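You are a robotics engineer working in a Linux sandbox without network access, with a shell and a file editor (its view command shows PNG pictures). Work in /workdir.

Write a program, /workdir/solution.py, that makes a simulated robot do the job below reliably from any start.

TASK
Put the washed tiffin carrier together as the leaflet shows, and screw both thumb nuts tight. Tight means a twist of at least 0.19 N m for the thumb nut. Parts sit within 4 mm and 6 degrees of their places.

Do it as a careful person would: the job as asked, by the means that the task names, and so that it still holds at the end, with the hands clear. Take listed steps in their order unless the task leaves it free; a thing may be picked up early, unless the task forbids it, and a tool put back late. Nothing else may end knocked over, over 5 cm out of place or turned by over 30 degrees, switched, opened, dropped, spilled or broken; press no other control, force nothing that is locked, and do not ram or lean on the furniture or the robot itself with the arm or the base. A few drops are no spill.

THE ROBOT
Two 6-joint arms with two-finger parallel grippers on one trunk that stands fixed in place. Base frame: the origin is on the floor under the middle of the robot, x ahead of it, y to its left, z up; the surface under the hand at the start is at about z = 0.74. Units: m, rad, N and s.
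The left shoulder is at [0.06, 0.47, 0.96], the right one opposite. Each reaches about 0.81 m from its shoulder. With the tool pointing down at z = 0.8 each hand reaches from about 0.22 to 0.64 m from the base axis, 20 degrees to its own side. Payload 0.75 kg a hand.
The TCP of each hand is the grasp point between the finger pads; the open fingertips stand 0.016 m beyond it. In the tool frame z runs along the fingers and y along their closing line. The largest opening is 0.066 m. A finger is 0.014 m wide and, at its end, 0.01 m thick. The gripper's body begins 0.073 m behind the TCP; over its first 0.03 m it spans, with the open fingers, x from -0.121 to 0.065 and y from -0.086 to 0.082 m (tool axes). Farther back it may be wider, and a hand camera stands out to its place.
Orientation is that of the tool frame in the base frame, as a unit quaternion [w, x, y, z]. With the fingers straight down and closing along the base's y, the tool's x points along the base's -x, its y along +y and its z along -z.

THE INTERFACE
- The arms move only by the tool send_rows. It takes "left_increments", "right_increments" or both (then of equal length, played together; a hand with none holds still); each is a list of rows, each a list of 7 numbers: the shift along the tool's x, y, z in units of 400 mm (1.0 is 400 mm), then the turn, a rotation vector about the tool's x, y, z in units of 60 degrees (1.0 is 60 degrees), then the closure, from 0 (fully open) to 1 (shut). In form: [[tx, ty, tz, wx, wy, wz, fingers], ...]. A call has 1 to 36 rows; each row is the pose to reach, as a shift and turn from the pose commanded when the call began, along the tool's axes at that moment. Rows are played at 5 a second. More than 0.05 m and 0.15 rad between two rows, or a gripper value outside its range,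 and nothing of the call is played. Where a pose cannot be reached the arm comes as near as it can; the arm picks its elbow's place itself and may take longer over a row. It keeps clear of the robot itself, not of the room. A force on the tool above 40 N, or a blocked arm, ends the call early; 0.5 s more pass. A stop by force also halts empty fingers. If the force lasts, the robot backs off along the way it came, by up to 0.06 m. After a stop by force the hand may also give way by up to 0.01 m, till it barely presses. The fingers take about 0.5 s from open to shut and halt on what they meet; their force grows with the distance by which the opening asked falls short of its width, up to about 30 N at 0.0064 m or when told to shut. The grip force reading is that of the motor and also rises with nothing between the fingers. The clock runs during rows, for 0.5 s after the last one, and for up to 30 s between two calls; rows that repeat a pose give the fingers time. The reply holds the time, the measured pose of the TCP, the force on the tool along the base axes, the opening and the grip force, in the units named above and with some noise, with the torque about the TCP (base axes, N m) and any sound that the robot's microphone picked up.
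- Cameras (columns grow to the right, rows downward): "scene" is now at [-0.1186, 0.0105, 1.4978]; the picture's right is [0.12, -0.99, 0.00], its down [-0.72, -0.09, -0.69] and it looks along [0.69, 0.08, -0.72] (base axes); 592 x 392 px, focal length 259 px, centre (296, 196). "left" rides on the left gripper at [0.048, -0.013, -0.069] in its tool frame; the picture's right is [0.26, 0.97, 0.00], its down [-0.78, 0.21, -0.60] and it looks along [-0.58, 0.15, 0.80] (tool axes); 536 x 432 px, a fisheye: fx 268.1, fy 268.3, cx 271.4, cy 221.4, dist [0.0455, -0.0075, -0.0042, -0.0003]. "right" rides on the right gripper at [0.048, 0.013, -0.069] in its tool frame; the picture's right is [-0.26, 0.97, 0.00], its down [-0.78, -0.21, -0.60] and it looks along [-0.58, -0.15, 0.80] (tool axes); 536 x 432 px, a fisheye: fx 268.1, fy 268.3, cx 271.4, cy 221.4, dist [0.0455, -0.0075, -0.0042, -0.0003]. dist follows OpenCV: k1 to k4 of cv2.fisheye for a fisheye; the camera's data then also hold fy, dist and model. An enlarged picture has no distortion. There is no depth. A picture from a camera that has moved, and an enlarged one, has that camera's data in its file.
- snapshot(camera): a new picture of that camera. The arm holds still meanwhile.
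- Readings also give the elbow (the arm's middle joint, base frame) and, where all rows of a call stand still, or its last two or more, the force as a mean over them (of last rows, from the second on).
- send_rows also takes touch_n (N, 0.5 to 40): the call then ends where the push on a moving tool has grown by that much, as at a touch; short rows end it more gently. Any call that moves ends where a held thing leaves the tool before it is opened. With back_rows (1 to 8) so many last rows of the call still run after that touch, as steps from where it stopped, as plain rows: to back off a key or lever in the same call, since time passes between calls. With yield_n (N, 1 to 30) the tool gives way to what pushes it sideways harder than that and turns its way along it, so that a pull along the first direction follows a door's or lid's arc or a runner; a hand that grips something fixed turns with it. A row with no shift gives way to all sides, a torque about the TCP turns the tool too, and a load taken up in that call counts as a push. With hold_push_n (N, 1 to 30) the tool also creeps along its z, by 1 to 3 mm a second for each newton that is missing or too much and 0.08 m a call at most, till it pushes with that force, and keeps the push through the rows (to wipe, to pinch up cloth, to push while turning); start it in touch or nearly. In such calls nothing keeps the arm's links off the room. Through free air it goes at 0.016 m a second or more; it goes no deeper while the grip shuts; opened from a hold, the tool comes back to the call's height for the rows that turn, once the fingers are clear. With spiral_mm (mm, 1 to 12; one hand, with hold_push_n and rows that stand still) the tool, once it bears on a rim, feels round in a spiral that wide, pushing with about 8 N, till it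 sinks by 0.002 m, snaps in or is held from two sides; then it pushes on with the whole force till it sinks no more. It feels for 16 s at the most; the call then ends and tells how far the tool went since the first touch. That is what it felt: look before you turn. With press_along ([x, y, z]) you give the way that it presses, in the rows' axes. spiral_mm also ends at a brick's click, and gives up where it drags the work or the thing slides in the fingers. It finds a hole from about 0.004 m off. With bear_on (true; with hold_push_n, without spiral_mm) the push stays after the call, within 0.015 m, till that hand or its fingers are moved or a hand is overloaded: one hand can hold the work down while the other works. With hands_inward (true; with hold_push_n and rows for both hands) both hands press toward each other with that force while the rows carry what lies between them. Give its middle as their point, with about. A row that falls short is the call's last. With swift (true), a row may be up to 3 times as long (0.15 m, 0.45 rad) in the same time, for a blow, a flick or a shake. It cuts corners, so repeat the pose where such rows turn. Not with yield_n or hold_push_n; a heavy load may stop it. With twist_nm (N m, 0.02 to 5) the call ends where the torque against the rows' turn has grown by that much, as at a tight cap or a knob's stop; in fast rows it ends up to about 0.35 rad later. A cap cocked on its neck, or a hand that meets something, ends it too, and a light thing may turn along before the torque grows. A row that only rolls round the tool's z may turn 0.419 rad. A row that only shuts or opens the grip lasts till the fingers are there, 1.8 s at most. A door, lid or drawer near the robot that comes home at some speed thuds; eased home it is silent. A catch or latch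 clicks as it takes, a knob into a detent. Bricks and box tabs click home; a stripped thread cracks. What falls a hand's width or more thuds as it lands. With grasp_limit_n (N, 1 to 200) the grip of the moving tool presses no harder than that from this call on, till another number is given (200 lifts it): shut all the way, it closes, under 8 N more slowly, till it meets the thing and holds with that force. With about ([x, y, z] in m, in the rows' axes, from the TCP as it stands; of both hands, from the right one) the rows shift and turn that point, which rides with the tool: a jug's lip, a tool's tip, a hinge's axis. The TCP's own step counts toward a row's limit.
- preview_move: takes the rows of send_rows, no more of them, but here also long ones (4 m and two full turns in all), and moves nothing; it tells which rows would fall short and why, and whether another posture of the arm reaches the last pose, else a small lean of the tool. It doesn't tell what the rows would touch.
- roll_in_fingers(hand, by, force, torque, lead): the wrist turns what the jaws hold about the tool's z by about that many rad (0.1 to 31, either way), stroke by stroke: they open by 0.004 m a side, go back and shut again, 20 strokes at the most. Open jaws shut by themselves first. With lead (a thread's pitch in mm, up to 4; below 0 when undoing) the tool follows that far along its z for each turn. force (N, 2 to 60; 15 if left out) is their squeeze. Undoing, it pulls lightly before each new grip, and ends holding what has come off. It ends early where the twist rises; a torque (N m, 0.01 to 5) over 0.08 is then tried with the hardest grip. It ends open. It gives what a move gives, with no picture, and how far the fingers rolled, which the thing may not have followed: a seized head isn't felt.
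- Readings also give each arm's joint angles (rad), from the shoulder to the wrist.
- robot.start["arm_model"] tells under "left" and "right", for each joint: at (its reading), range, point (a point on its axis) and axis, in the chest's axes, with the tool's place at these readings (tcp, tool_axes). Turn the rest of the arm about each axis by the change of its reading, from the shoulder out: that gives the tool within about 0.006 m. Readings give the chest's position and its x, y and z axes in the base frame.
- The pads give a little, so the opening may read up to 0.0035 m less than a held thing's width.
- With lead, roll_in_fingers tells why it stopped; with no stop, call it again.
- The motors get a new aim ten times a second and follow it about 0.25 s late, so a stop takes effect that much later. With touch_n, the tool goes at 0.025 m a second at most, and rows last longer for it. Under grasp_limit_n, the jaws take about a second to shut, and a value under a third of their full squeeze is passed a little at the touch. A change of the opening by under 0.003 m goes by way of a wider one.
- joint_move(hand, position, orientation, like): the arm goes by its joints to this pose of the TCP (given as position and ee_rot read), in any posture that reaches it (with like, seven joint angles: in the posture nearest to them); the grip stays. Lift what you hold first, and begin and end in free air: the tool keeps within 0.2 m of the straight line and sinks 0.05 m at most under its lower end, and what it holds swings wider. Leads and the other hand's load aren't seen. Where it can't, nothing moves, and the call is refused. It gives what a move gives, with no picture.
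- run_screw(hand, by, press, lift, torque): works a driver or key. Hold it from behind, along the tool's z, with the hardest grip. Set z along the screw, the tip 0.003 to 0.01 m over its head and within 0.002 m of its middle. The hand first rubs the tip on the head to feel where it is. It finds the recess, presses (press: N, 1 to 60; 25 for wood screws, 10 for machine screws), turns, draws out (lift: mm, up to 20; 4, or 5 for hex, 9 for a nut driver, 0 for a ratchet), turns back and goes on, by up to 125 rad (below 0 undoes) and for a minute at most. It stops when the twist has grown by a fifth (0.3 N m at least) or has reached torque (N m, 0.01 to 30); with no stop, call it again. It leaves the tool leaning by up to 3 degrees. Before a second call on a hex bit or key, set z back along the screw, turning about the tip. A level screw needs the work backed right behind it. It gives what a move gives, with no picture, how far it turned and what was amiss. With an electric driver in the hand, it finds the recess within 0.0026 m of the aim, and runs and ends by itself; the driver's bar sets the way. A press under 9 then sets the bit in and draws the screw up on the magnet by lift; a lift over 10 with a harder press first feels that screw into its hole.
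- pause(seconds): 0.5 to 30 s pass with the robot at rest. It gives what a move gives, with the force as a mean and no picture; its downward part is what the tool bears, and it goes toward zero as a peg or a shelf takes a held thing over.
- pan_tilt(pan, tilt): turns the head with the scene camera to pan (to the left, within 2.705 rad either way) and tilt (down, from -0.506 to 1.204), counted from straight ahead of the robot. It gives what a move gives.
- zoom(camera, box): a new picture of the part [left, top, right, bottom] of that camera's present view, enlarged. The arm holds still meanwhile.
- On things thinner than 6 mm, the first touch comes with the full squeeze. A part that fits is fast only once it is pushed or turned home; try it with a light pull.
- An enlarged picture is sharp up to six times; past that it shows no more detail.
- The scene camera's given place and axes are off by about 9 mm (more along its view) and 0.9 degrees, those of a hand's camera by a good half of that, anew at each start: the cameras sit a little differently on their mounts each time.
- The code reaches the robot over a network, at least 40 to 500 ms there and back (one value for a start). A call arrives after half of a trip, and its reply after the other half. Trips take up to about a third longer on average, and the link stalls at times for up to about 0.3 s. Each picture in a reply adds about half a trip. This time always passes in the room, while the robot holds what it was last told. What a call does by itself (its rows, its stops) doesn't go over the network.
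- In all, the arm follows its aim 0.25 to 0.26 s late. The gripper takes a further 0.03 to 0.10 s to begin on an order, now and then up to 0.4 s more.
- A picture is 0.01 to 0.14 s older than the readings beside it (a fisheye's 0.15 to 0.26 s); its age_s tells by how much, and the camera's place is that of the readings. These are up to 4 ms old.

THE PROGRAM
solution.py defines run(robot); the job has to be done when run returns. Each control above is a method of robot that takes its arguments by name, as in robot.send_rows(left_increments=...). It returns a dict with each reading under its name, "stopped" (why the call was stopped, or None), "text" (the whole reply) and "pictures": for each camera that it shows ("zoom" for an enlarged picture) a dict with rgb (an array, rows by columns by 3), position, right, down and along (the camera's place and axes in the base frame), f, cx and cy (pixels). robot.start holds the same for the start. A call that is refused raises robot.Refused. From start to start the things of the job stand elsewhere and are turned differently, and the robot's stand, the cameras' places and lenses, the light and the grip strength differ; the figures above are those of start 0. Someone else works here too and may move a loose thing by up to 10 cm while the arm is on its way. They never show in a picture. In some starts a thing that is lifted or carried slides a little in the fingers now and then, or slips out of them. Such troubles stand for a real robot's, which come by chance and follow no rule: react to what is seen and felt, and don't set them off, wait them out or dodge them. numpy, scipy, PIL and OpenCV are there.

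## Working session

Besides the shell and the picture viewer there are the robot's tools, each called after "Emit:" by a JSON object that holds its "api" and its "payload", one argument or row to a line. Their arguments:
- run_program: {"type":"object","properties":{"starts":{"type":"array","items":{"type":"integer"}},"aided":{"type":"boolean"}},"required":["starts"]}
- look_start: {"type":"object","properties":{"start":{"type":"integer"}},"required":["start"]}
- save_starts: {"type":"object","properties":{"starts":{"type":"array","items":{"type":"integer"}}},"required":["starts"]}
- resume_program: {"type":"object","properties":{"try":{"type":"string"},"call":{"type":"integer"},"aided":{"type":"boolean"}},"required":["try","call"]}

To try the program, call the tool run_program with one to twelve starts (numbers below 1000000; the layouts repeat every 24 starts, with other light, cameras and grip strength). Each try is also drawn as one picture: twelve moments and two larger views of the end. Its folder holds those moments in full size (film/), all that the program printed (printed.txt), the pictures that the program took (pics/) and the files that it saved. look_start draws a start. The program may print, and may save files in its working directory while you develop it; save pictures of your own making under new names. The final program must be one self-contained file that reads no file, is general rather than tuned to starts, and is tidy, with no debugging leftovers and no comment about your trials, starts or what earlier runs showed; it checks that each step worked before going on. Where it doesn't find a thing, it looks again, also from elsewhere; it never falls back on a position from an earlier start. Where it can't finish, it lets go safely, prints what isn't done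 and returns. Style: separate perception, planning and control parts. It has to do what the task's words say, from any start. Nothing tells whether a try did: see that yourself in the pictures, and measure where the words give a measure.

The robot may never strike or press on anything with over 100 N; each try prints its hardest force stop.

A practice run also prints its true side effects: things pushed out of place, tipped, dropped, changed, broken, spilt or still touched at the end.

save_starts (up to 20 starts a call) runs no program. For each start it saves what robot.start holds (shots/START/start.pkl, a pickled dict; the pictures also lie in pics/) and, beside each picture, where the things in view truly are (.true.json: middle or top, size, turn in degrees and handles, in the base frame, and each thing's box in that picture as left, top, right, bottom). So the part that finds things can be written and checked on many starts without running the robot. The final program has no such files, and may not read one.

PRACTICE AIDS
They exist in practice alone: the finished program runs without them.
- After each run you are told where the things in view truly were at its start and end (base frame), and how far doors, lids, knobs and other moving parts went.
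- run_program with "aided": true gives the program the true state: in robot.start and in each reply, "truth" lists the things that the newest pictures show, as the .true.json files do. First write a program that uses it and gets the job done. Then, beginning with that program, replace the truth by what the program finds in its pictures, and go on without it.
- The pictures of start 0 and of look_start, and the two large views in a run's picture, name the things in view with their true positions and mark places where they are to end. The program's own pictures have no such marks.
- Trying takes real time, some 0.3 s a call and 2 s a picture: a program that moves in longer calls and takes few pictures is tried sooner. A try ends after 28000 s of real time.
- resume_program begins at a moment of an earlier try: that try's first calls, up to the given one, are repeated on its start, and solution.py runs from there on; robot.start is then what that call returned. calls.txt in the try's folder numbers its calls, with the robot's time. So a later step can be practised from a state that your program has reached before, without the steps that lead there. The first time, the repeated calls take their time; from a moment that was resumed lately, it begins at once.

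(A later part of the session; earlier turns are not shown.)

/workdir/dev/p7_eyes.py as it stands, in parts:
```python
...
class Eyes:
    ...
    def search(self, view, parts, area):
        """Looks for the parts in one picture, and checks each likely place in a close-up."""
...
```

```bash
cd /workdir; cat dev/p9_job.py
```

```text
from p8_planner import *  #DEV
from contextlib import suppress
from itertools import islice

# ======================================================================================
# Control 2: the steps of the job. Each one checks its result and raises Trouble if it failed.
# ======================================================================================

LOOSE = 34 * MM         # the fingers' opening between two strokes on a nut
SNUG = 22.5 * MM        # the opening asked for while the nut still runs freely
SWEEP = np.pi / 7       # how far they may roll to either side and keep clear of the handle
RUN_DOWN = 170.5 * MM   # a nut that has come below this height is still just clear of the handle
TIGHT = 0.26            # N m beyond the wrist's friction, which leaves a margin over the twist asked for
AMPLE = 0.42            # N m at which the turning stops even if the fingers still hold
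ATTEMPTS = 15


class Strokes:
    """The to and fro of the fingers in one turn of a nut, as wide as the handle and the wrist's range allow.

    A step is the share of the sweep to roll to, the number of its stroke, and the opening.
    """

    def __init__(self, arm):
        self.arm, self.start = arm, arm.command
        low, high = np.clip(arm.linkage.range[5] + (0.05, -0.05) - arm.joints[5], -SWEEP, SWEEP)
        self.count = int(np.ceil(1.99 * np.pi / max(high - low, 0.2)))
        self.middle, self.share = (low + high) / 2, 0.0

    def play(self, steps):
        """Plays the steps, following the thread down, and returns the twist that is read at their end."""
        shares, numbers, openings = np.transpose(steps)
        advances = (numbers + (openings < LOOSE) * (shares + 1) / 2) / self.count * THREAD_PITCH
        rolls = self.middle + shares * np.pi / self.count
        self.arm.play(self.start @ pose(np.outer(advances, EZ), rot(np.outer(rolls, EZ))), 1 - openings / WIDEST)
        self.share = shares[-1]
        return self.arm.twist

    def stroke(self, number, opening, end=1):
        """The fingers open, go back, shut on the nut and turn it to this share of their sweep."""
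        start = 1 if number else self.share
        going_back = [(share, number, LOOSE) for share in (start, 0.35, -0.35, -1, -1) if share <= start]
        return going_back + [(share, number, opening) for share in (-1, -1 / 3, 1 / 3, 1, end) if share <= end]

    def whole_turn(self):
        self.play([step for number in range(self.count) for step in self.stroke(number, SNUG)])
        self.let_go(self.count)

    def let_go(self, number):
        self.play([(share * self.share, number, LOOSE) for share in (1, 0.5, 0, 0)])

    def friction(self):
        """The twist that is read as the open fingers roll forward."""
        return np.mean([self.play([(share, 0, LOOSE) for share in shares])
                        for shares in ((-0.5, -1, -0.5, -0.5), (0, 0), (0.5, 0.5), (0.9, 0.9))])

    def hard_stroke(self, number, friction):
        """One stroke in thirds, which ends early at ample twist; returns the twists."""
        twists = []
        for steps in (self.stroke(number, 0, -1 / 3), [(1 / 3, number, 0)] * 2, [(1, number, 0)] * 2):
            if max(twists, default=0) < AMPLE:
                twists.append(self.play(steps) - friction)
        return twists


class Job:
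    def __init__(self, robot):
        self.link, self.scene = Link(robot), Scene()
        DEV.LINK[0], DEV.JOB[0] = self.link, self  #DEV
        self.arms = [Arm(self.link, name) for name in ("left", "right")]
        self.eyes, self.planner = Eyes(self.link, self.scene, self.arms), Planner(self.scene, self.arms)
        self.ready = False

    # ---------------------------------------------------------------- getting about

    def travel(self, arm, tool):
        arm.follow(self.planner.route(arm, arm.joints_for(tool)))

    def park(self, arm):
        if norm(arm.pose[:3, 3] - parking(arm)[:3, 3]) > 0.04:
            self.travel(arm, parking(arm))

    def release(self, arm):
        """Opens the fingers a little and draws them back, as far as the arm's reach allows."""
        arm.grip(min(arm.opening + 0.018, WIDEST), grasp_limit_n=200)
        arm.hold(None)
        path = arm.straight(arm.pose, backed_off(arm.pose))
        arm.follow(path[:max(1, np.cumprod(arm.linkage.room(path) > 0.1).sum())], speed=0.06)

    def lift(self, arm):
        arm.move(shifted(arm.pose, EZ * (LIFT if arm.held.kind is FRAME else clearing_lift(self.scene, arm.held.pose))))

    def withdraw(self):
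        """Gets the hands out of whatever they were doing, empty and clear of everything."""
        for arm in self.arms:
            if arm.command is None:
                arm.fix_command()
            if arm.held and arm.opening < 0.7 * MM:
                arm.held.lose()
                arm.hold(None)
            if self.planner.gaps(arm, 0.02)(arm.joints) < 0.012:
                self.lift(arm) if arm.held else self.release(arm)
        for arm in sorted(self.arms, key=lambda arm: arm.held is not None):
            if arm.held:
                self.check_scene()
                self.put_down(self.planner.transfer(arm.held, self.planner.stopovers(arm.held)))
            self.park(arm)

    def lower(self, arm):
        """Sets down what the hand holds right where it is, by feel."""
        arm.fix_command()
        drop = apply(arm.held.pose, arm.held.shape.skin)[:, 2].min() - TABLE_TOP
        with suppress(Trouble):
            arm.follow(arm.straight(arm.pose, shifted(arm.pose, -EZ * drop)), touch_n=6)
        arm.fix_command()
        self.release(arm)

    def give_up(self):
        """Lets go safely, and tells what is not done."""
        for arm in self.arms:
            with suppress(Trouble):
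                if arm.held:
                    self.lower(arm)
        with suppress(Trouble):
            if self.ready:
                self.withdraw()
        for item in self.left_undone():
            print("Not done:", item)

    # ---------------------------------------------------------------- looking round

    def get_ready(self):
        """Parks the arms, learns where their cameras sit, and finds the board and the leaflet."""
        for arm in self.arms:
            arm.fix_command()
            self.eyes.find_mount(arm)
            raised = pose(np.r_[arm.reading[:2, 3], parking(arm)[2, 3]], DOWN)
            arm.follow(arm.joints_for(np.array([raised, parking(arm)])))
        for pan in (0.0, 0.15, -0.15):
            self.eyes.face_table(pan)
            self.ready = self.eyes.find_furniture(self.eyes.overview()) > 0.4
            if self.ready:
                return
        raise Trouble("the board and the leaflet were not found")

    def check_scene(self):
        """Finds anew the stack, and all that the head can see of the loose parts."""
        scene, overview, held = self.scene, self.eyes.overview(), [arm.held for arm in self.arms]
        if scene.tins[0].seated:
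            self.eyes.find_stack(overview)
        for part in scene.sequence() if scene.frame.pose is not None else ():
            if not (part.seated or part.seat is None or part in held) and (part.pose is None or scene.over_frame(part.pose)):
                self.eyes.find_on_frame(part)
            if not part.seated and part.kind is not NUT:
                break
        stack = [part for part in scene.sequence() if part.pose is not None and part not in held and scene.over_frame(part.pose)]
        loose = [part for part in scene.parts if part not in held + stack + [scene.frame] * bool(stack)]
        self.eyes.search(overview, [part for part in loose if part.pose is None or in_sight(overview, part, scene.solids(part))],
                         scene.work_area())
        DEV.show(overview, [scene.board] + scene.solids(scene.trunk), [scene.trunk], 'survey')  #DEV

    def survey(self):
        """Finds the parts, with the hands' cameras where the head fails, and reads the leaflet."""
        scene, eyes = self.scene, self.eyes
        missing = lambda: [part for part in scene.parts if part.pose is None]
        self.check_scene()
        for arm in self.arms:
            for lookout in lookouts(arm)[:2] if not arm.error.postures else ():
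                self.look_from(arm, lookout, missing())
            self.park(arm)
        for poses in zip(*map(lookouts, self.arms)):
            for arm, lookout in zip(self.arms, poses):
                if missing():
                    self.look_from(arm, lookout, missing())
                    self.park(arm)
        for nut in scene.nuts:
            if nut.pose is not None and not nut.seated and (tilt_of(nut.pose) > 0 or scene.on_rim(nut)):
                self.look_closely(nut)
        if scene.lid.seat is None and all(tin.pose is not None for tin in scene.tins):
            self.read_leaflet()
        if scene.lid.seat is None or scene.frame.pose is None:
            raise Trouble("the frame and the tins were not all found")

    def look_from(self, arm, lookout, parts):
        try:
            self.travel(arm, lookout)
        except Trouble:
            if arm.command is None:
                raise
            return
        self.eyes.observe([arm])
        if parts:
            self.eyes.search(self.eyes.hand_view(arm), parts, self.scene.work_area())

    def look_closely(self, nut):
        """Makes sure how a nut lies that seems tipped over or may be propped on the board's rim."""
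        arm, tool = self.planner.viewpoint(nut)
        self.travel(arm, tool)
        self.eyes.examine(arm, nut)
        self.park(arm)

    def read_leaflet(self):
        scene, eyes = self.scene, self.eyes
        order = stacking_order(eyes.close_up([scene.leaflet]), scene.leaflet, scene.tins)
        for arm in self.arms:
            if order is None:
                self.look_from(arm, lookouts(arm)[0], [])
                order = stacking_order(eyes.close_up([scene.leaflet], eyes.hand_view(arm)), scene.leaflet, scene.tins)
                self.park(arm)
        if order is None:
            raise Trouble("the order of the tins could not be read from the leaflet")
        scene.set_order(order)

    # ---------------------------------------------------------------- moving parts

    def place_frame(self):
        """Stands the frame where both hands can work on it."""
        frame = self.scene.frame
        for station in islice(self.planner.stations(), 0, 60, 6):
            self.make_room(station)
            step = difference(station, frame.pose)
            if norm(step[:3]) < 0.01 and norm(step[3:]) < 5 * DEG:
                return
            if self.planner.try_transfer(frame, station[None]):
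                self.bring(frame, lambda: station[None])
                return self.make_room(frame.pose)
        raise Trouble("there is no place for the frame that both hands reach")

    def make_room(self, station):
        """Puts aside the small parts that would be hard to get at beside a stack on this station."""
        with self.scene.foreseen(station, self.scene.nuts[0]):
            self.planner.share_rods()
        for part in [*self.scene.nuts, self.scene.handle]:
            if part.pose is not None and len(places := self.planner.waiting_places(part, station)):
                DEV.log('===== aside', part.name); DEV.checkpoint(self)  #DEV
                self.bring(part, lambda: places)

    def bring(self, part, goals, seats=False):
        """Brings the part to one of the poses that goals() gives, with new grips on the way if need be."""
        for _ in range(4):
            self.take(part, lambda: self.planner.transfer(part, goals(), seats))
            transfer = self.planner.transfer(part, goals(), seats)
            self.put_on(transfer) if transfer.seats else self.put_down(transfer)
            self.planner.failed.pop()
            if transfer.seats or np.abs(goals() - transfer.goal).max((1, 2)).min() < 1e-6:
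                self.planner.failed.clear()
                return
        raise Trouble(f"no good grip on the {part.name} came about")

    def approach(self, part, plan):
        """Brings the open hand before the part; the plan is made anew if the part lies otherwise than thought."""
        for _ in range(4):
            transfer, thought = plan(), part.pose
            arm, hover = transfer.arm, lambda: backed_off(part.pose @ transfer.grasp)
            self.park(self.planner.other(arm))
            arm.grip(transfer.opening)
            self.travel(arm, hover())
            if not self.eyes.examine(arm, part):
                raise Trouble(f"the {part.name} is not where it was")
            if part.kind.round and part.pose[:3, 2] @ thought[:3, 2] > np.cos(12 * DEG):
                part.pose = pose(part.pose[:3, 3], rot(cross(thought[:3, 2], part.pose[:3, 2])) @ thought[:3, :3])
            change = difference(part.pose, thought)
            if norm(change[:3]) < 0.02 and norm(change[3:]) < 12 * DEG:
                if norm(change[:3]) > 0.006:
                    arm.move(hover())
                    self.eyes.observe([arm], [part])
                return transfer
        raise Trouble(f"the {part.name} was not seen for certain")

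    def take(self, part, plan):
        transfer = self.approach(part, plan)
        arm, tool = transfer.arm, part.pose @ transfer.grasp
        self.planner.failed.append((arm, transfer.grasp))
        arm.move(backed_off(tool, 0.035), tool)
        DEV.log('at grasp', DEV.fmt(difference(arm.pose, tool)))  #DEV
        arm.grip(0)
        DEV.log('gripped', arm.opening, self.link.readings[arm.name + '_finger_force'], DEV.fmt(difference(arm.pose, tool)))  #DEV
        arm.hold(part)
        if arm.opening < 0.7 * MM:
            raise Trouble(f"the fingers missed the {part.name}")
        self.lift(arm)
        fit = self.eyes.observe([arm], [part], head=True)[0]
        DEV.log('in hand', arm.opening, DEV.fmt(difference(arm.in_hand, inverse(transfer.grasp)))); DEV.truth(part.name, near=part.pose)  #DEV
        if fit < GOOD_FIT - 0.1:
            raise Trouble(f"the {part.name} did not come with the hand")

    def put_down(self, transfer):
        arm, part = transfer.arm, transfer.arm.held
        tool = lambda height: shifted(transfer.goal, EZ * height) @ inverse(arm.in_hand)
        self.travel(arm, tool(LIFT))
        self.eyes.observe([arm], [part], head=True)
        arm.move(tool(0.015), tool(-0.002), speed=0.04)
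        self.release(arm)
        part.pose = transfer.goal
        fit = self.eyes.observe([arm], [part], head=True)[0]
        DEV.log('put down', '%.2f' % fit, DEV.fmt(difference(part.pose, transfer.goal))); DEV.truth(part.name, near=part.pose)  #DEV
        if fit < GOOD_FIT:
            raise Trouble(f"the {part.name} did not stay where it was put")

    def put_on(self, transfer):
        """Threads the part on to the rods, or lays it between them, while the other hand's camera watches."""
        arm, part, scene, frame = transfer.arm, transfer.arm.held, self.scene, self.scene.frame
        seat, watcher = inverse(frame.pose) @ transfer.goal, self.planner.other(arm)
        tool = lambda height: frame.pose @ shifted(seat, EZ * height) @ inverse(arm.in_hand)
        holes = np.outer((1, -1), EX * ROD_X * (not part.kind.round)) + EZ * LUG_LOW * (part.kind is TIN)
        mouth = 0.012 if part.kind is LID else ROD_TOP - seat[2, 3] - holes[0, 2]       # where the holes meet the rods
        entered = max(mouth - 0.01, -0.001)

        def look():
            """How far the holes are off sideways, and how high over its seat the part is."""
            fits = self.eyes.observe([arm, watcher], [part, frame], head=True)
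            off = apply(inverse(frame.pose @ seat) @ part.pose, holes) - holes
            DEV.log('look', DEV.fmt(difference(inverse(frame.pose @ seat) @ part.pose, pose())), 'miss %.1f' % (np.linalg.norm(off[:, :2], axis=1).max() * 1000), 'mouth %.0f' % (mouth * 1000), np.round(fits, 2))  #DEV
            if fits[0] < GOOD_FIT - 0.1 or fits[1] < GOOD_FIT:
                raise Trouble(f"the {part.name} or the frame is not where it should be")
            return np.linalg.norm(off[:, :2], axis=1).max(), off[:, 2].max()

        self.travel(arm, tool(clearing_lift(scene, transfer.goal)))
        self.travel(watcher, self.planner.watching_pose(watcher, apply(frame.pose @ seat, holes + EZ * mouth)))
        look()
        for _ in range(8):
            arm.move(tool(mouth + 0.02), tool(mouth + 0.007), speed=0.04)
            if look()[0] > 2.5 * MM:
                continue
            arm.move(tool(mouth + 0.003), tool(entered), speed=0.03)
            DEV.log('peck', DEV.fmt(difference(inverse(frame.pose @ seat) @ part.pose, pose())))  #DEV
            if part.kind is NUT and scene.off_seat(part)[0][2] > mouth - 3 * MM:
                arm.feel_for_hole()
                DEV.log('spiral', self.link.readings.get(f'the {arm.name} tool went since the first touch'))  #DEV
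            if look()[1] < mouth - 4 * MM:
                break
        else:
            raise Trouble(f"the {part.name} did not go on to the rods")
        if entered > 0:
            arm.move(tool(-0.004), speed=0.05)
        self.release(arm)
        part.pose = frame.pose @ seat
        look()
        DEV.truth(part.name, near=part.pose); DEV.truth('frame')  #DEV
        part.seated = scene.sits_right(part)
        if not part.seated:
            raise Trouble(f"the {part.name} does not sit right")

    # ---------------------------------------------------------------- screwing

    def see_stack(self, arms, nut):
        fits = self.eyes.observe(arms, [nut, self.scene.handle], head=True)
        DEV.log('stack', np.round(fits, 2), 'nut z %.1f' % ((inverse(self.scene.frame.pose) @ nut.pose)[2, 3] * 1000)); DEV.truth('nut', near=nut.pose); DEV.truth('frame')  #DEV
        if min(fits) < GOOD_FIT - 0.1:
            raise Trouble("the carrier or its nut is not where it was")

    def reach_nut(self, arm, nut, lean=0.0, watchers=()):
        """Sets the open fingers round a nut that sits on its rod."""
        tool = lambda: self.planner.nut_tool(nut, lean)
        if norm(difference(tool(), arm.pose)[:3]) > 0.012:
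            arm.grip(LOOSE + 6 * MM)
            self.travel(arm, backed_off(tool(), OVER_NUT))
            self.see_stack([arm, *watchers], nut)
            arm.move(backed_off(tool(), 0.025), tool(), speed=0.04)
        for _ in range(3):
            self.see_stack([arm, *watchers], nut)
            step = difference(tool(), arm.pose)
            DEV.log('at nut', DEV.fmt(-step))  #DEV
            if norm(step[:3]) < 1.5 * MM and norm(step[3:]) < 2 * DEG:
                return
            arm.move(tool(), speed=0.02)
            if norm(step[:3]) < 4 * MM:
                return

    def run_down(self, nut):
        """Screws the nut down till it is close over the handle; any farther it would lever the handle up."""
        arm = self.planner.arm_for(nut)
        watcher = self.planner.other(arm)
        self.travel(watcher, self.planner.watching_pose(watcher, nut.pose[None, :3, 3]))
        while nut.seat[2, 3] > RUN_DOWN:
            self.reach_nut(arm, nut, watchers=[watcher])
            Strokes(arm).whole_turn()
            nut.seat[2, 3] -= THREAD_PITCH
        self.release(arm)
        self.see_stack([arm, watcher], nut)
        if self.scene.off_seat(nut)[0][2] > 2.5 * MM:
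            nut.seat[2, 3] = min(nut.seat[2, 3] + self.scene.off_seat(nut)[0][2], THREAD_START)
            raise Trouble("the nut has not gone down its rod")

    def tighten(self, nut, other):
        """Turns the nut till the fingers can give no more, while the other hand steadies the carrier by the other nut."""
        arm, steadier = self.planner.arm_for(nut), self.planner.arm_for(other)
        self.travel(arm, backed_off(self.planner.nut_tool(nut), OVER_NUT))
        self.reach_nut(steadier, other, STEADY_LEAN)
        steadier.grip(0, grasp_limit_n=8)
        twists = []
        for _ in range(8):
            self.reach_nut(arm, nut)
            strokes = Strokes(arm)
            friction = strokes.friction()
            for number in range(strokes.count):
                twists.append(strokes.hard_stroke(number, friction))
                DEV.log('stroke', number, 'of', strokes.count, 'friction %.2f' % friction, np.round(twists[-1], 2)); DEV.truth('nut', near=nut.pose)  #DEV
                if done := max(twists[-1]) >= AMPLE or sum(max(stroke) > 0.6 * TIGHT for stroke in twists) == 3:
                    break
            strokes.let_go(number + 1)
            nut.seat[2, 3] = max(nut.seat[2, 3] - THREAD_PITCH, THREAD_END)
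            if done:
                break
        self.release(arm)
        self.release(steadier)
        self.see_stack([arm, steadier], nut)
        twist = np.sort(np.concatenate(twists))[-2:].mean()
        if twist < TIGHT or self.scene.off_seat(nut)[0][2] > 2.5 * MM:
            raise Trouble("the nut did not come tight on the handle")
        nut.twist = twist

    # ---------------------------------------------------------------- the whole

    def assemble(self):
        """Takes the steps that are still open, in the leaflet's order."""
        scene = self.scene
        if not scene.tins[0].seated:
            DEV.log('===== frame'); DEV.checkpoint(self)  #DEV
            self.place_frame()
        for part in scene.sequence():
            if part.pose is None:
                raise Trouble(f"a {part.name} was not found")
            if not part.seated:
                DEV.log('=====', part.name); DEV.checkpoint(self)  #DEV
                if part.kind is NUT:
                    self.planner.share_rods()
                self.bring(part, lambda: seat_poses(scene, part), seats=True)
            if part.kind is NUT and part.seat[2, 3] > RUN_DOWN:
                self.run_down(part)
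        for nut, other in (scene.nuts[::-1], scene.nuts):
            if not nut.twist:
                DEV.log('===== tighten'); DEV.checkpoint(self)  #DEV
                self.tighten(nut, other)

    def left_undone(self):
        return ([f"a {part.name} is not in its place" for part in self.scene.parts if part.kind is not FRAME and not part.seated] +
                ["a nut is not tight" for nut in self.scene.nuts if not nut.twist])


def run(robot):
    robot = DEV.Recorder(robot)  #DEV
    work(Job(robot))


def work(job):
    """Looks, does what is still to do and looks again, till all is done or the attempts are used up."""
    for _ in range(ATTEMPTS):
        try:
            job.withdraw() if job.ready else job.get_ready()
            job.survey()
            if not job.left_undone():
                return
            job.assemble()
        except Trouble as trouble:
            print("Trouble:", trouble)
            DEV.log('TROUBLE', trouble); DEV.troubled()  #DEV
    job.give_up()
```

```bash
cd /workdir; cat dev/p5_arm.py
```

```text
from p3_parts import *  #DEV
from p4_linkage import *  #DEV

# ======================================================================================
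# Control 1: one arm. It learns from its camera where its tool truly is, and leads its
# soft joints by as much as weight and friction hold them back.
# ======================================================================================


class Trouble(Exception):
    """A step did not work out."""


class Link:
    """The robot's controls, with the newest readings."""

    def __init__(self, robot):
        self.robot, self.readings = robot, dict(robot.start)

    def call(self, control, **arguments):
        try:
            reply = getattr(self.robot, control)(**arguments)
        except self.robot.Refused as refusal:
            raise Trouble(f"{control} was refused: {refusal}")
        self.readings.update(reply)
        self.calls = getattr(self, 'calls', 0) + 1  #DEV
        return reply


class ReadingError:
    """The nudge from the tool's read pose to its true one, as a Gaussian process over the postures."""

    DEVIATIONS = np.r_[[1.2 * DEG] * 3, [2.5 * DEG] * 3,           # offsets of the joints
                       0.15 * DEG, 0.15 * DEG, 1.5 * DEG,          # their give under weight, per N m
                       0.01, 0.01, 0.004, 0.2 * DEG, 0.2 * DEG, DEG,   # offset of the scene camera's frame
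                       [MM] * 3, [0.3 * DEG] * 3]                  # error left in the hand camera's mount
    LOCAL = np.diag(np.r_[[1.2 * MM] * 3, [0.3 * DEG] * 3] ** 2)

    def __init__(self, linkage):
        self.linkage = linkage
        self.postures, self.rows, self.errors, self.noises = [], [], [], []
        self.load = 0.0
        self.weights = np.zeros(len(self.DEVIATIONS))

    def features(self, q):
        jacobian, tool = self.linkage.jacobian(q), self.linkage.tool(q)
        rigid = np.tile(np.eye(6), q.shape[:-1] + (1, 1))
        rigid[..., :3, 3:] = np.swapaxes(cross(np.eye(3), tool[..., None, :3, 3]), -1, -2)
        own = np.zeros_like(rigid)
        own[..., :3, :3] = own[..., 3:, 3:] = tool[..., :3, :3]
        give = (jacobian * self.linkage.weight(q, self.load)[..., None, :])[..., [1, 2, 4]]
        return np.concatenate([jacobian, give, rigid, own], -1) * self.DEVIATIONS

    def _local(self, postures):
        return np.kron(np.exp(-np.linalg.norm(postures[:, None] - self.postures, axis=-1) / 0.6), self.LOCAL)

    def learn(self, q, error, noise):
        self.postures.append(q), self.rows.extend(self.features(q)), self.errors.extend(error), self.noises.append(noise)
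        rows = np.array(self.rows)
        self._inverse = np.linalg.inv(rows @ rows.T + self._local(np.array(self.postures)) + block_diag(*self.noises))
        self._pulls = self._inverse @ self.errors
        self.weights = rows.T @ self._pulls

    def at(self, q):
        """The expected nudge for each of the postures."""
        nudge = self.features(q) @ self.weights
        if self.postures:
            apart = np.linalg.norm(q[..., None, :] - np.array(self.postures), axis=-1)
            nudge += np.exp(-apart / 0.6) @ self._pulls.reshape(-1, 6) @ self.LOCAL
        return nudge

    def covariance(self, q):
        rows = self.features(q)
        prior = rows @ rows.T + self.LOCAL
        if not self.postures:
            return prior
        between = rows @ np.array(self.rows).T + self._local(q[None])
        return prior - between @ self._inverse @ between.T


class Arm:
    SAG = np.array([0, 2.9, 3.0, 11, 10, 0]) * 1e-3                # rad per N m of weight
    FRICTION = np.array([5.2, 3.0, 3.0, 2.5, 2.2, 4.8]) * 1e-3     # rad
    LOAD_FRICTION = np.array([0, 1.4, 1.6, 2.5, 0, 0]) * 1e-3      # rad per N m of weight

    def __init__(self, link, name):
        self.link, self.name, self.side = link, name, 1 if name == "left" else -1
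        self.linkage = Linkage(link.readings["arm_model"][name], link.readings["chest position"])
        self.error = ReadingError(self.linkage)
        self.given_mount = self.mount = inverse(self.reading) @ View(link.readings["pictures"][name]).given
        self.command, self.closure = None, 0.0      # the command is None while it is not known
        self.held, self.in_hand = None, None

    @property
    def reading(self):
        w, x, y, z = self.link.readings[self.name + "_ee_rot"]
        return pose(self.link.readings[self.name + "_position"], Rotation.from_quat([x, y, z, w]).as_matrix())

    @property
    def opening(self):
        return max(0.0, self.link.readings[self.name + "_gripper_width"])

    @property
    def twist(self):
        """The torque that works against a roll of the tool, with the wrist's own friction."""
        return -float(self.reading[:3, 2] @ self.link.readings[self.name + "_wrist_torque"])

    @property
    def joints(self):
        return self.linkage.joints(self.reading)

    @property
    def pose(self):
        return self.pose_at(self.joints)

    def pose_at(self, q):
        """Where the tool truly is at these joint readings."""
        return nudged(self.linkage.tool(q), self.error.at(q))

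    def joints_for(self, goal):
        """The joint readings at which the tool truly is at the goal."""
        q = self.linkage.joints(goal)
        for _ in range(2):
            q = self.linkage.joints(nudged(goal, -self.error.at(q)))
        return q

    def hand(self, opening=None):
        return hand_shape(round((self.opening if opening is None else opening) / MM), self.side)

    def solids(self, q=None, opening=None):
        """The hand, the forearm and the upper arm in the present posture, or in any number of others."""
        q = np.atleast_2d(self.joints if q is None else q)
        elbow, wrist, _, axes = self.linkage.chain(q)
        links = [pose(elbow, axes_from(axes[:, 1], unit(end - elbow))) for end in (wrist, self.linkage.shoulder)]
        return [Node(place, self.hand(opening)) for place in self.pose_at(q)] + [Node(place, LINK) for place in np.concatenate(links)]

    def fix_command(self):
        """Makes the commanded pose known exactly, by commanding outright the one that holds the arm where it is."""
        q = self.joints
        self.command = self.linkage.tool(q + self.SAG * self.linkage.weight(q, self.error.load))
        x, y, z, w = Rotation.from_matrix(self.command[:3, :3]).as_quat().tolist()
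        self.link.call("joint_move", hand=self.name, position=self.command[:3, 3].tolist(), orientation=[w, x, y, z],
                       like=list(self.link.readings[self.name + "_joint angles"]))

    def play(self, commands, closures=None, **options):
        """Sends the poses as rows, with the present closure unless one is given for each."""
        closures = np.full(len(commands), self.closure) if closures is None else np.array(closures, float)
        for chunk in np.array_split(np.arange(len(commands)), 1 + (len(commands) - 1) // 36):
            relative = inverse(self.command) @ commands[chunk]
            rows = np.c_[relative[:, :3, 3] / 0.4, rotvec(relative) / (60 * DEG), closures[chunk]]
            reply = self.link.call("send_rows", **{self.name + "_increments": rows.tolist()}, **options)
            self.command, self.closure = commands[chunk[-1]], closures[chunk[-1]]
            if self.held:
                self.held.pose = self.pose @ self.in_hand
            if reply["stopped"]:
                self.command = None
                raise Trouble(f"the {self.name} arm was stopped: {reply['stopped']}")

    def follow(self, path, speed=0.16, **options):
        """Runs from the present posture through the postures of the path, and eases in at its end."""
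        path = np.r_[self.joints[None], path]
        path = resampled(path, np.abs(np.diff(path, axis=0)).max(1) / 0.02)
        tools = self.linkage.tool(path)
        steps = difference(tools[1:], tools[:-1])
        lengths = np.maximum(np.linalg.norm(steps[:, :3], axis=1) / (0.2 * speed), np.linalg.norm(steps[:, 3:], axis=1) / 0.11)
        rows = resampled(path, lengths, ease=True)[1:]
        moves = np.diff(np.r_[path[:1], rows], axis=0)
        sliding = np.sign(moves) * (np.abs(rows - path[0]).max(0) > 0.0008)
        rows, sliding = np.r_[rows, rows[-1:], rows[-1:]], np.r_[sliding, sliding[-1:], np.zeros((1, 6))]
        weight = self.linkage.weight(rows, self.error.load)
        leads = self.SAG * weight + sliding * (self.FRICTION + self.LOAD_FRICTION * np.abs(weight))
        self.play(self.linkage.tool(rows + leads), **options)

    def straight(self, start, goal):
        """The postures along a straight line between two poses."""
        step = difference(goal, start)
        count = int(max(norm(step[:3]) / 0.01, norm(step[3:]) / 0.1)) + 1
        return self.joints_for(nudged(start, np.outer(np.arange(1, count + 1) / count, step)))

    def move(self, *goals, speed=0.06):
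        path = np.concatenate([self.straight(*leg) for leg in zip((self.pose,) + goals, goals)])
        if self.linkage.room(path).min() < 0:
            raise Trouble(f"the {self.name} arm cannot reach that far")
        self.follow(path, speed)

    def grip(self, opening, **options):
        self.closure = float(np.clip(1 - opening / WIDEST, 0, 1))
        self.play(np.array([self.command] * 2), **options)

    def feel_for_hole(self):
        """Presses what the hand holds straight down and feels round till it sinks."""
        self.link.call("send_rows", **{self.name + "_increments": [[0, 0, 0, 0, 0, 0, self.closure]] * 4},
                       hold_push_n=4, spiral_mm=5, press_along=(-self.command[2, :3]).tolist())
        self.fix_command()
        self.held.pose = self.pose @ self.in_hand

    def hold(self, part):
        """Notes that the hand now carries the part, or nothing."""
        self.error.load = part.kind.mass if part else 0.0
        self.held, self.in_hand = part, part and inverse(self.pose) @ part.pose


def resampled(path, lengths, ease=False):
    """Points along a path whose legs have these lengths, at most one unit apart."""
    along = np.r_[0, np.cumsum(lengths + 1e-9)]
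    if ease:
        count = int(along[-1]) + 4
        pace = np.minimum(1, np.minimum(0.45 * np.arange(1, count + 1), 0.3 * np.arange(count, 0, -1) - 0.15))
        marks = np.r_[0, np.cumsum(pace)] / pace.sum() * along[-1]
    else:
        marks = np.union1d(along, np.arange(along[-1]))
    return np.stack([np.interp(marks, along, values) for values in path.T], 1)
```

```bash
cd /workdir/runs; for s in 48 37; do echo "#### $s"; awk '/===== tighten/{f=1} f' 031_start$s/log.txt | grep -v -e picture -e ' obs ' | cut -c1-150 | head -90; done
```

```text
#### 48
 843.1 #395 ===== tighten
 843.1 #395 checkpoint 395 17:22:12 cpu 158
 855.9 #400 stack [0.78 0.79] nut z 169.5
 855.9 #400    truth thumb nut [0.35, -0.045, 0.928] 56.0 0 [0.92, 0.937]
 855.9 #400    truth carrier frame [0.359, 0.028, 0.841] -97.0 0 [0.75, 0.931]
 860.1 #403 stack [0.79 0.76] nut z 169.7
 860.1 #403    truth thumb nut [0.35, -0.045, 0.928] 56.0 0 [0.92, 0.937]
 860.1 #403    truth carrier frame [0.359, 0.028, 0.841] -97.0 0 [0.75, 0.931]
 860.1 #403 at nut    0.3    0.2   -0.0 |  0.03  -0.02   0.09
 866.8 #408 stack [0.72 0.81] nut z 169.7
 866.8 #408    truth thumb nut [0.369, 0.101, 0.928] 13.0 0 [0.92, 0.937]
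 866.8 #408    truth carrier frame [0.359, 0.028, 0.841] -97.0 0 [0.75, 0.931]
 871.1 #411 stack [0.72 0.79] nut z 168.6
 871.1 #411    truth thumb nut [0.369, 0.101, 0.928] 13.0 0 [0.92, 0.937]
 871.1 #411    truth carrier frame [0.359, 0.028, 0.841] -97.0 0 [0.75, 0.931]
 871.1 #411 at nut    0.2    1.2   -0.4 |  0.22   0.10  -0.23
 882.3 #418 stroke 0 of 7 friction 0.07 [-0.    0.01  0.02]
 882.3 #418    truth thumb nut [0.368, 0.102, 0.928] -37.0 0 [0.92, 0.937]
 887.6 #421 stroke 1 of 7 friction 0.07 [0.01 0.07 0.05]
 887.6 #421    truth thumb nut [0.368, 0.102, 0.928] -88.0 0 [0.92, 0.937]
 892.9 #424 stroke 2 of 7 friction 0.07 [0.02 0.04 0.02]
 892.9 #424    truth thumb nut [0.368, 0.102, 0.928] -138.0 0 [0.92, 0.937]
 898.2 #427 stroke 3 of 7 friction 0.07 [-0.01  0.06  0.04]
 898.2 #427    truth thumb nut [0.369, 0.102, 0.928] 170.0 0 [0.919, 0.936]
 903.5 #430 stroke 4 of 7 friction 0.07 [-0.    0.02  0.02]
 903.5 #430    truth thumb nut [0.368, 0.102, 0.928] 120.0 0 [0.919, 0.936]
 908.8 #433 stroke 5 of 7 friction 0.07 [0.01 0.01 0.03]
 908.8 #433    truth thumb nut [0.367, 0.102, 0.928] 70.0 0 [0.919, 0.936]
 914.6 #436 stroke 6 of 7 friction 0.07 [ 0.02  0.01 -0.01]
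 914.6 #436    truth thumb nut [0.368, 0.102, 0.928] 18.0 0 [0.919, 0.936]
 916.3 #439 stack [0.69 0.78] nut z 167.6
 916.3 #439    truth thumb nut [0.368, 0.102, 0.928] 17.0 0 [0.919, 0.936]
 916.3 #439    truth carrier frame [0.359, 0.029, 0.841] -98.0 0 [0.75, 0.931]
 916.3 #439 at nut   -0.7   -1.8    0.5 | -0.16  -0.06  -0.30
 929.5 #447 stroke 0 of 7 friction 0.06 [0.06 0.05 0.06]
 929.5 #447    truth thumb nut [0.368, 0.102, 0.927] -33.0 0 [0.919, 0.936]
 934.8 #450 stroke 1 of 7 friction 0.06 [0.08 0.04 0.05]
 934.8 #450    truth thumb nut [0.368, 0.102, 0.927] -84.0 0 [0.919, 0.936]
 940.0 #453 stroke 2 of 7 friction 0.06 [0.12 0.22 0.36]
 940.0 #453    truth thumb nut [0.368, 0.102, 0.927] -134.0 0 [0.919, 0.936]
 944.2 #455 stroke 3 of 7 friction 0.06 [0.15 0.45]
 944.2 #455    truth thumb nut [0.371, 0.102, 0.927] -145.0 0 [0.919, 0.936]
 954.3 #464 stack [0.76 0.73] nut z 167.7
 954.3 #464    truth thumb nut [0.371, 0.102, 0.927] -144.0 0 [0.919, 0.936]
 954.3 #464    truth carrier frame [0.36, 0.029, 0.841] -99.0 0 [0.75, 0.931]
 954.3 #464 ===== tighten
 954.3 #464 checkpoint 464 17:27:15 cpu 165
 964.8 #469 stack [0.78 0.76] nut z 168.6
 964.8 #469    truth thumb nut [0.371, 0.102, 0.927] -144.0 0 [0.919, 0.936]
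 964.8 #469    truth carrier frame [0.36, 0.029, 0.841] -99.0 0 [0.75, 0.931]
 969.1 #472 stack [0.8  0.73] nut z 168.5
 969.1 #472    truth thumb nut [0.371, 0.102, 0.927] -144.0 0 [0.919, 0.936]
 969.1 #472    truth carrier frame [0.36, 0.029, 0.841] -99.0 0 [0.75, 0.931]
 969.1 #472 at nut    0.3    1.3    0.6 |  0.22  -0.10  -0.01
 975.8 #477 stack [0.74 0.81] nut z 169.4
 975.8 #477    truth thumb nut [0.348, -0.044, 0.928] 56.0 0 [0.92, 0.937]
 975.8 #477    truth carrier frame [0.36, 0.029, 0.841] -99.0 0 [0.75, 0.931]
 980.1 #480 stack [0.71 0.76] nut z 168.9
 980.1 #480    truth thumb nut [0.348, -0.044, 0.928] 56.0 0 [0.92, 0.937]
 980.1 #480    truth carrier frame [0.36, 0.029, 0.841] -99.0 0 [0.75, 0.931]
 980.1 #480 at nut   -1.0   -1.2   -0.9 | -0.21   0.06   0.00
 993.2 #488 stroke 0 of 8 friction 0.08 [0.02 0.04 0.04]
 993.2 #488    truth thumb nut [0.348, -0.044, 0.928] 13.0 0 [0.92, 0.937]
 998.5 #491 stroke 1 of 8 friction 0.08 [0.04 0.01 0.07]
 998.5 #491    truth thumb nut [0.348, -0.044, 0.928] -32.0 0 [0.92, 0.937]
1003.8 #494 stroke 2 of 8 friction 0.08 [0.06 0.04 0.04]
1003.8 #494    truth thumb nut [0.348, -0.044, 0.928] -76.0 0 [0.92, 0.937]
1009.0 #497 stroke 3 of 8 friction 0.08 [0.05 0.07 0.07]
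1009.0 #497    truth thumb nut [0.348, -0.044, 0.928] -120.0 0 [0.919, 0.937]
1014.3 #500 stroke 4 of 8 friction 0.08 [0.08 0.04 0.01]
1014.3 #500    truth thumb nut [0.348, -0.044, 0.928] -165.0 0 [0.919, 0.937]
1019.6 #503 stroke 5 of 8 friction 0.08 [0.06 0.05 0.03]
1019.6 #503    truth thumb nut [0.348, -0.044, 0.928] 151.0 0 [0.919, 0.936]
1024.9 #506 stroke 6 of 8 friction 0.08 [0.14 0.12 0.13]
1024.9 #506    truth thumb nut [0.348, -0.044, 0.928] 108.0 0 [0.919, 0.936]
1030.2 #509 stroke 7 of 8 friction 0.08 [0.13 0.22 0.17]
1030.2 #509    truth thumb nut [0.348, -0.044, 0.928] 64.0 0 [0.919, 0.936]
1031.9 #512 stack [0.71 0.75] nut z 168.2
1031.9 #512    truth thumb nut [0.348, -0.044, 0.928] 64.0 0 [0.919, 0.936]
1031.9 #512    truth carrier frame [0.36, 0.029, 0.841] -99.0 0 [0.75, 0.931]
1031.9 #512 at nut   -0.4   -0.3    0.7 | -0.20  -0.00   2.79
1045.5 #520 stroke 0 of 8 friction 0.08 [0.16 0.14 0.21]
1045.5 #520    truth thumb nut [0.347, -0.044, 0.928] 20.0 0 [0.919, 0.936]
1050.8 #523 stroke 1 of 8 friction 0.08 [0.23 0.21 0.22]
1050.8 #523    truth thumb nut [0.347, -0.044, 0.927] -14.0 0 [0.919, 0.936]
1060.7 #532 stack [0.78 0.74] nut z 168.1
1060.7 #532    truth thumb nut [0.347, -0.044, 0.927] -14.0 0 [0.919, 0.936]
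1060.7 #532    truth carrier frame [0.36, 0.029, 0.841] -100.0 0 [0.75, 0.931]
1060.7 #532 TROUBLE the nut did not come tight on the handle
1074.6 #537 stack at [0.351 0.026 0.752] 0.83
#### 37
 901.0 #413 ===== tighten
 901.0 #413 checkpoint 413 17:23:46 cpu 166
 913.6 #418 stack [0.77 0.79] nut z 169.8
 913.6 #418    truth thumb nut [0.39, 0.072, 0.929] 154.0 0 [0.92, 0.937]
 913.6 #418    truth carrier frame [0.381, -0.001, 0.841] -97.0 0 [0.75, 0.931]
 918.1 #421 stack [0.8  0.77] nut z 169.9
 918.1 #421    truth thumb nut [0.39, 0.072, 0.929] 154.0 0 [0.92, 0.937]
 918.1 #421    truth carrier frame [0.381, -0.001, 0.841] -97.0 0 [0.75, 0.931]
 918.1 #421 at nut   -0.7   -0.3    0.4 |  0.04   0.41   0.21
 925.3 #426 stack [0.75 0.82] nut z 169.4
 925.3 #426    truth thumb nut [0.372, -0.075, 0.928] 79.0 0 [0.92, 0.937]
 925.3 #426    truth carrier frame [0.381, -0.001, 0.841] -97.0 0 [0.75, 0.931]
 929.5 #429 stack [0.72 0.81] nut z 168.6
 929.5 #429    truth thumb nut [0.372, -0.075, 0.928] 79.0 0 [0.92, 0.937]
 929.5 #429    truth carrier frame [0.381, -0.001, 0.841] -97.0 0 [0.75, 0.931]
 929.5 #429 at nut    0.3   -0.1   -1.3 | -0.21   0.14  -0.06
 941.5 #436 stroke 0 of 8 friction 0.06 [ 0.03  0.03 -0.02]
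 941.5 #436    truth thumb nut [0.372, -0.075, 0.928] 34.0 0 [0.92, 0.937]
 946.8 #439 stroke 1 of 8 friction 0.06 [0.01 0.03 0.05]
 946.8 #439    truth thumb nut [0.371, -0.075, 0.928] -11.0 0 [0.92, 0.937]
 952.2 #442 stroke 2 of 8 friction 0.06 [ 0.05  0.07 -0.01]
 952.2 #442    truth thumb nut [0.371, -0.075, 0.928] -56.0 0 [0.92, 0.937]
 957.5 #445 stroke 3 of 8 friction 0.06 [0.09 0.02 0.01]
 957.5 #445    truth thumb nut [0.371, -0.075, 0.928] -101.0 0 [0.919, 0.936]
 962.8 #448 stroke 4 of 8 friction 0.06 [0.03 0.03 0.03]
 962.8 #448    truth thumb nut [0.371, -0.075, 0.928] -145.0 0 [0.919, 0.936]
 968.2 #451 stroke 5 of 8 friction 0.06 [-0.01  0.03  0.02]
 968.2 #451    truth thumb nut [0.371, -0.075, 0.928] 170.0 0 [0.919, 0.936]
 973.3 #454 stroke 6 of 8 friction 0.06 [ 0.02 -0.01 -0.02]
 973.3 #454    truth thumb nut [0.371, -0.075, 0.928] 126.0 0 [0.919, 0.936]
 978.7 #457 stroke 7 of 8 friction 0.06 [0.03 0.04 0.04]
 978.7 #457    truth thumb nut [0.371, -0.075, 0.927] 81.0 0 [0.919, 0.936]
 980.4 #460 stack [0.72 0.77] nut z 167.7
 980.4 #460    truth thumb nut [0.371, -0.075, 0.927] 81.0 0 [0.919, 0.936]
 980.4 #460    truth carrier frame [0.38, -0.001, 0.841] -97.0 0 [0.75, 0.931]
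 980.4 #460 at nut    0.3    1.1    0.1 | -0.14   0.14   2.42
 993.9 #468 stroke 0 of 8 friction 0.06 [0.03 0.02 0.03]
 993.9 #468    truth thumb nut [0.371, -0.075, 0.927] 36.0 0 [0.919, 0.936]
 999.3 #471 stroke 1 of 8 friction 0.06 [0.06 0.04 0.08]
 999.3 #471    truth thumb nut [0.37, -0.075, 0.927] -8.0 0 [0.919, 0.936]
1004.6 #474 stroke 2 of 8 friction 0.06 [0.07 0.13 0.09]
1004.6 #474    truth thumb nut [0.37, -0.075, 0.927] -45.0 0 [0.919, 0.936]
1010.0 #477 stroke 3 of 8 friction 0.06 [0.23 0.11 0.33]
1010.0 #477    truth thumb nut [0.369, -0.075, 0.927] -68.0 0 [0.919, 0.936]
1015.1 #480 stroke 4 of 8 friction 0.06 [0.3  0.39 0.1 ]
1015.1 #480    truth thumb nut [0.368, -0.075, 0.927] -78.0 0 [0.919, 0.936]
1020.5 #483 stroke 5 of 8 friction 0.06 [0.1  0.39 0.15]
1020.5 #483    truth thumb nut [0.368, -0.075, 0.927] -81.0 0 [0.919, 0.936]
1030.7 #492 stack [0.77 0.74] nut z 167.3
1030.7 #492    truth thumb nut [0.368, -0.075, 0.927] -80.0 0 [0.919, 0.936]
1030.7 #492    truth carrier frame [0.379, -0.002, 0.841] -98.0 0 [0.75, 0.931]
1030.7 #492 ===== tighten
1030.7 #492 checkpoint 492 17:30:06 cpu 173
1040.9 #497 stack [0.79 0.77] nut z 167.6
1040.9 #497    truth thumb nut [0.368, -0.075, 0.927] -80.0 0 [0.919, 0.936]
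1040.9 #497    truth carrier frame [0.379, -0.002, 0.841] -98.0 0 [0.75, 0.931]
1045.4 #500 stack [0.81 0.76] nut z 167.3
1045.4 #500    truth thumb nut [0.368, -0.075, 0.927] -80.0 0 [0.919, 0.936]
1045.4 #500    truth carrier frame [0.379, -0.002, 0.841] -98.0 0 [0.75, 0.931]
1045.4 #500 at nut   -1.3    1.5    1.5 |  0.05   0.25  -0.06
1054.4 #506 stack [0.72 0.82] nut z 169.5
1054.4 #506    truth thumb nut [0.389, 0.072, 0.929] 157.0 0 [0.92, 0.937]
1054.4 #506    truth carrier frame [0.379, -0.002, 0.841] -98.0 0 [0.75, 0.931]
1058.6 #509 stack [0.66 0.79] nut z 168.9
1058.6 #509    truth thumb nut [0.389, 0.072, 0.929] 157.0 0 [0.92, 0.937]
1058.6 #509    truth carrier frame [0.379, -0.002, 0.841] -98.0 0 [0.75, 0.931]
1058.6 #509 at nut    0.8   -0.2    0.2 |  0.21   0.07   0.08
1070.2 #516 stroke 0 of 7 friction 0.07 [ 0.04  0.04 -0.01]
1070.2 #516    truth thumb nut [0.388, 0.072, 0.929] 106.0 0 [0.92, 0.937]
1075.6 #519 stroke 1 of 7 friction 0.07 [0.02 0.01 0.  ]
1075.6 #519    truth thumb nut [0.389, 0.072, 0.928] 54.0 0 [0.92, 0.937]
1080.9 #522 stroke 2 of 7 friction 0.07 [0.01 0.07 0.02]
1080.9 #522    truth thumb nut [0.389, 0.073, 0.928] 4.0 0 [0.92, 0.937]
1086.3 #525 stroke 3 of 7 friction 0.07 [0.07 0.03 0.06]
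1086.3 #525    truth thumb nut [0.389, 0.073, 0.928] -47.0 0 [0.92, 0.937]
1091.4 #528 stroke 4 of 7 friction 0.07 [0.05 0.08 0.08]
1091.4 #528    truth thumb nut [0.389, 0.073, 0.928] -98.0 0 [0.919, 0.936]
1096.9 #531 stroke 5 of 7 friction 0.07 [0.1  0.1  0.12]
1096.9 #531    truth thumb nut [0.389, 0.073, 0.928] -146.0 0 [0.919, 0.936]
1102.3 #534 stroke 6 of 7 friction 0.07 [0.12 0.14 0.21]
1102.3 #534    truth thumb nut [0.389, 0.073, 0.928] 164.0 0 [0.919, 0.936]
1104.3 #537 stack [0.66 0.78] nut z 168.7
1104.3 #537    truth thumb nut [0.389, 0.073, 0.928] 164.0 0 [0.919, 0.936]
1104.3 #537    truth carrier frame [0.378, 0.0, 0.841] -99.0 0 [0.75, 0.931]
1104.3 #537 at nut   -0.1   -0.4    0.8 |  0.25   0.13   0.45
1115.9 #544 stroke 0 of 7 friction 0.06 [0.17 0.18 0.23]
1115.9 #544    truth thumb nut [0.389, 0.073, 0.928] 114.0 0 [0.919, 0.936]
1121.2 #547 stroke 1 of 7 friction 0.06 [0.21 0.23 0.23]
1121.2 #547    truth thumb nut [0.389, 0.073, 0.927] 74.0 0 [0.919, 0.936]
1131.7 #556 stack [0.77 0.74] nut z 167.9
```

```bash
cd /workdir/runs; cat > ../dev/strokes.py <<'EOF'
import sys,re
for run in sys.argv[1:]:
    print('####',run); on=False; last=None; L=open('/workdir/runs/%s/log.txt'%run).read().split('\n')
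    for i,l in enumerate(L):
        if '===== tighten' in l: on=True; print(l)
        if not on: continue
        if 'TROUBLE' in l: print(l[:150])
        if ' stroke ' in l:
            m=re.search(r'\] (-?[\d.]+) \d+ \[',L[i+1]); a=float(m.group(1)) if m else None
            d='' if last is None or a is None else '%4.0f'%(-((a-last+180)%360-180))
            print('  ',l[7:].replace('friction','f'),'turn',d, L[i+1].split('nut')[-1][:24]); last=a
        elif 'truth thumb nut' in l and ' stack ' in L[i-1]:
            last=float(re.search(r'\] (-?[\d.]+) \d+ \[',l).group(1))
EOF
python ../dev/strokes.py 031_start48 031_start37 | awk '{print}' | grep -n '' | sed -n '24,45p;70,110p'
```

```text
24:   #523 stroke 1 of 8 f 0.08 [0.23 0.21 0.22] turn   34  [0.347, -0.044, 0.927] 
25:1060.7 #532 TROUBLE the nut did not come tight on the handle
26:1074.6 #537 ===== tighten
27:   #562 stroke 0 of 8 f 0.06 [0.29 0.15 0.39] turn   28  [0.347, -0.044, 0.927] 
28:   #564 stroke 1 of 8 f 0.06 [0.35 0.48] turn    6  [0.346, -0.044, 0.927] 
29:#### 031_start37
30: 901.0 #413 ===== tighten
31:   #436 stroke 0 of 8 f 0.06 [ 0.03  0.03 -0.02] turn   45  [0.372, -0.075, 0.928] 
32:   #439 stroke 1 of 8 f 0.06 [0.01 0.03 0.05] turn   45  [0.371, -0.075, 0.928] 
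33:   #442 stroke 2 of 8 f 0.06 [ 0.05  0.07 -0.01] turn   45  [0.371, -0.075, 0.928] 
34:   #445 stroke 3 of 8 f 0.06 [0.09 0.02 0.01] turn   45  [0.371, -0.075, 0.928] 
35:   #448 stroke 4 of 8 f 0.06 [0.03 0.03 0.03] turn   44  [0.371, -0.075, 0.928] 
36:   #451 stroke 5 of 8 f 0.06 [-0.01  0.03  0.02] turn   45  [0.371, -0.075, 0.928] 
37:   #454 stroke 6 of 8 f 0.06 [ 0.02 -0.01 -0.02] turn   44  [0.371, -0.075, 0.928] 
38:   #457 stroke 7 of 8 f 0.06 [0.03 0.04 0.04] turn   45  [0.371, -0.075, 0.927] 
39:   #468 stroke 0 of 8 f 0.06 [0.03 0.02 0.03] turn   45  [0.371, -0.075, 0.927] 
40:   #471 stroke 1 of 8 f 0.06 [0.06 0.04 0.08] turn   44  [0.37, -0.075, 0.927] -
41:   #474 stroke 2 of 8 f 0.06 [0.07 0.13 0.09] turn   37  [0.37, -0.075, 0.927] -
42:   #477 stroke 3 of 8 f 0.06 [0.23 0.11 0.33] turn   23  [0.369, -0.075, 0.927] 
43:   #480 stroke 4 of 8 f 0.06 [0.3  0.39 0.1 ] turn   10  [0.368, -0.075, 0.927] 
44:   #483 stroke 5 of 8 f 0.06 [0.1  0.39 0.15] turn    3  [0.368, -0.075, 0.927] 
45:1030.7 #492 ===== tighten
```

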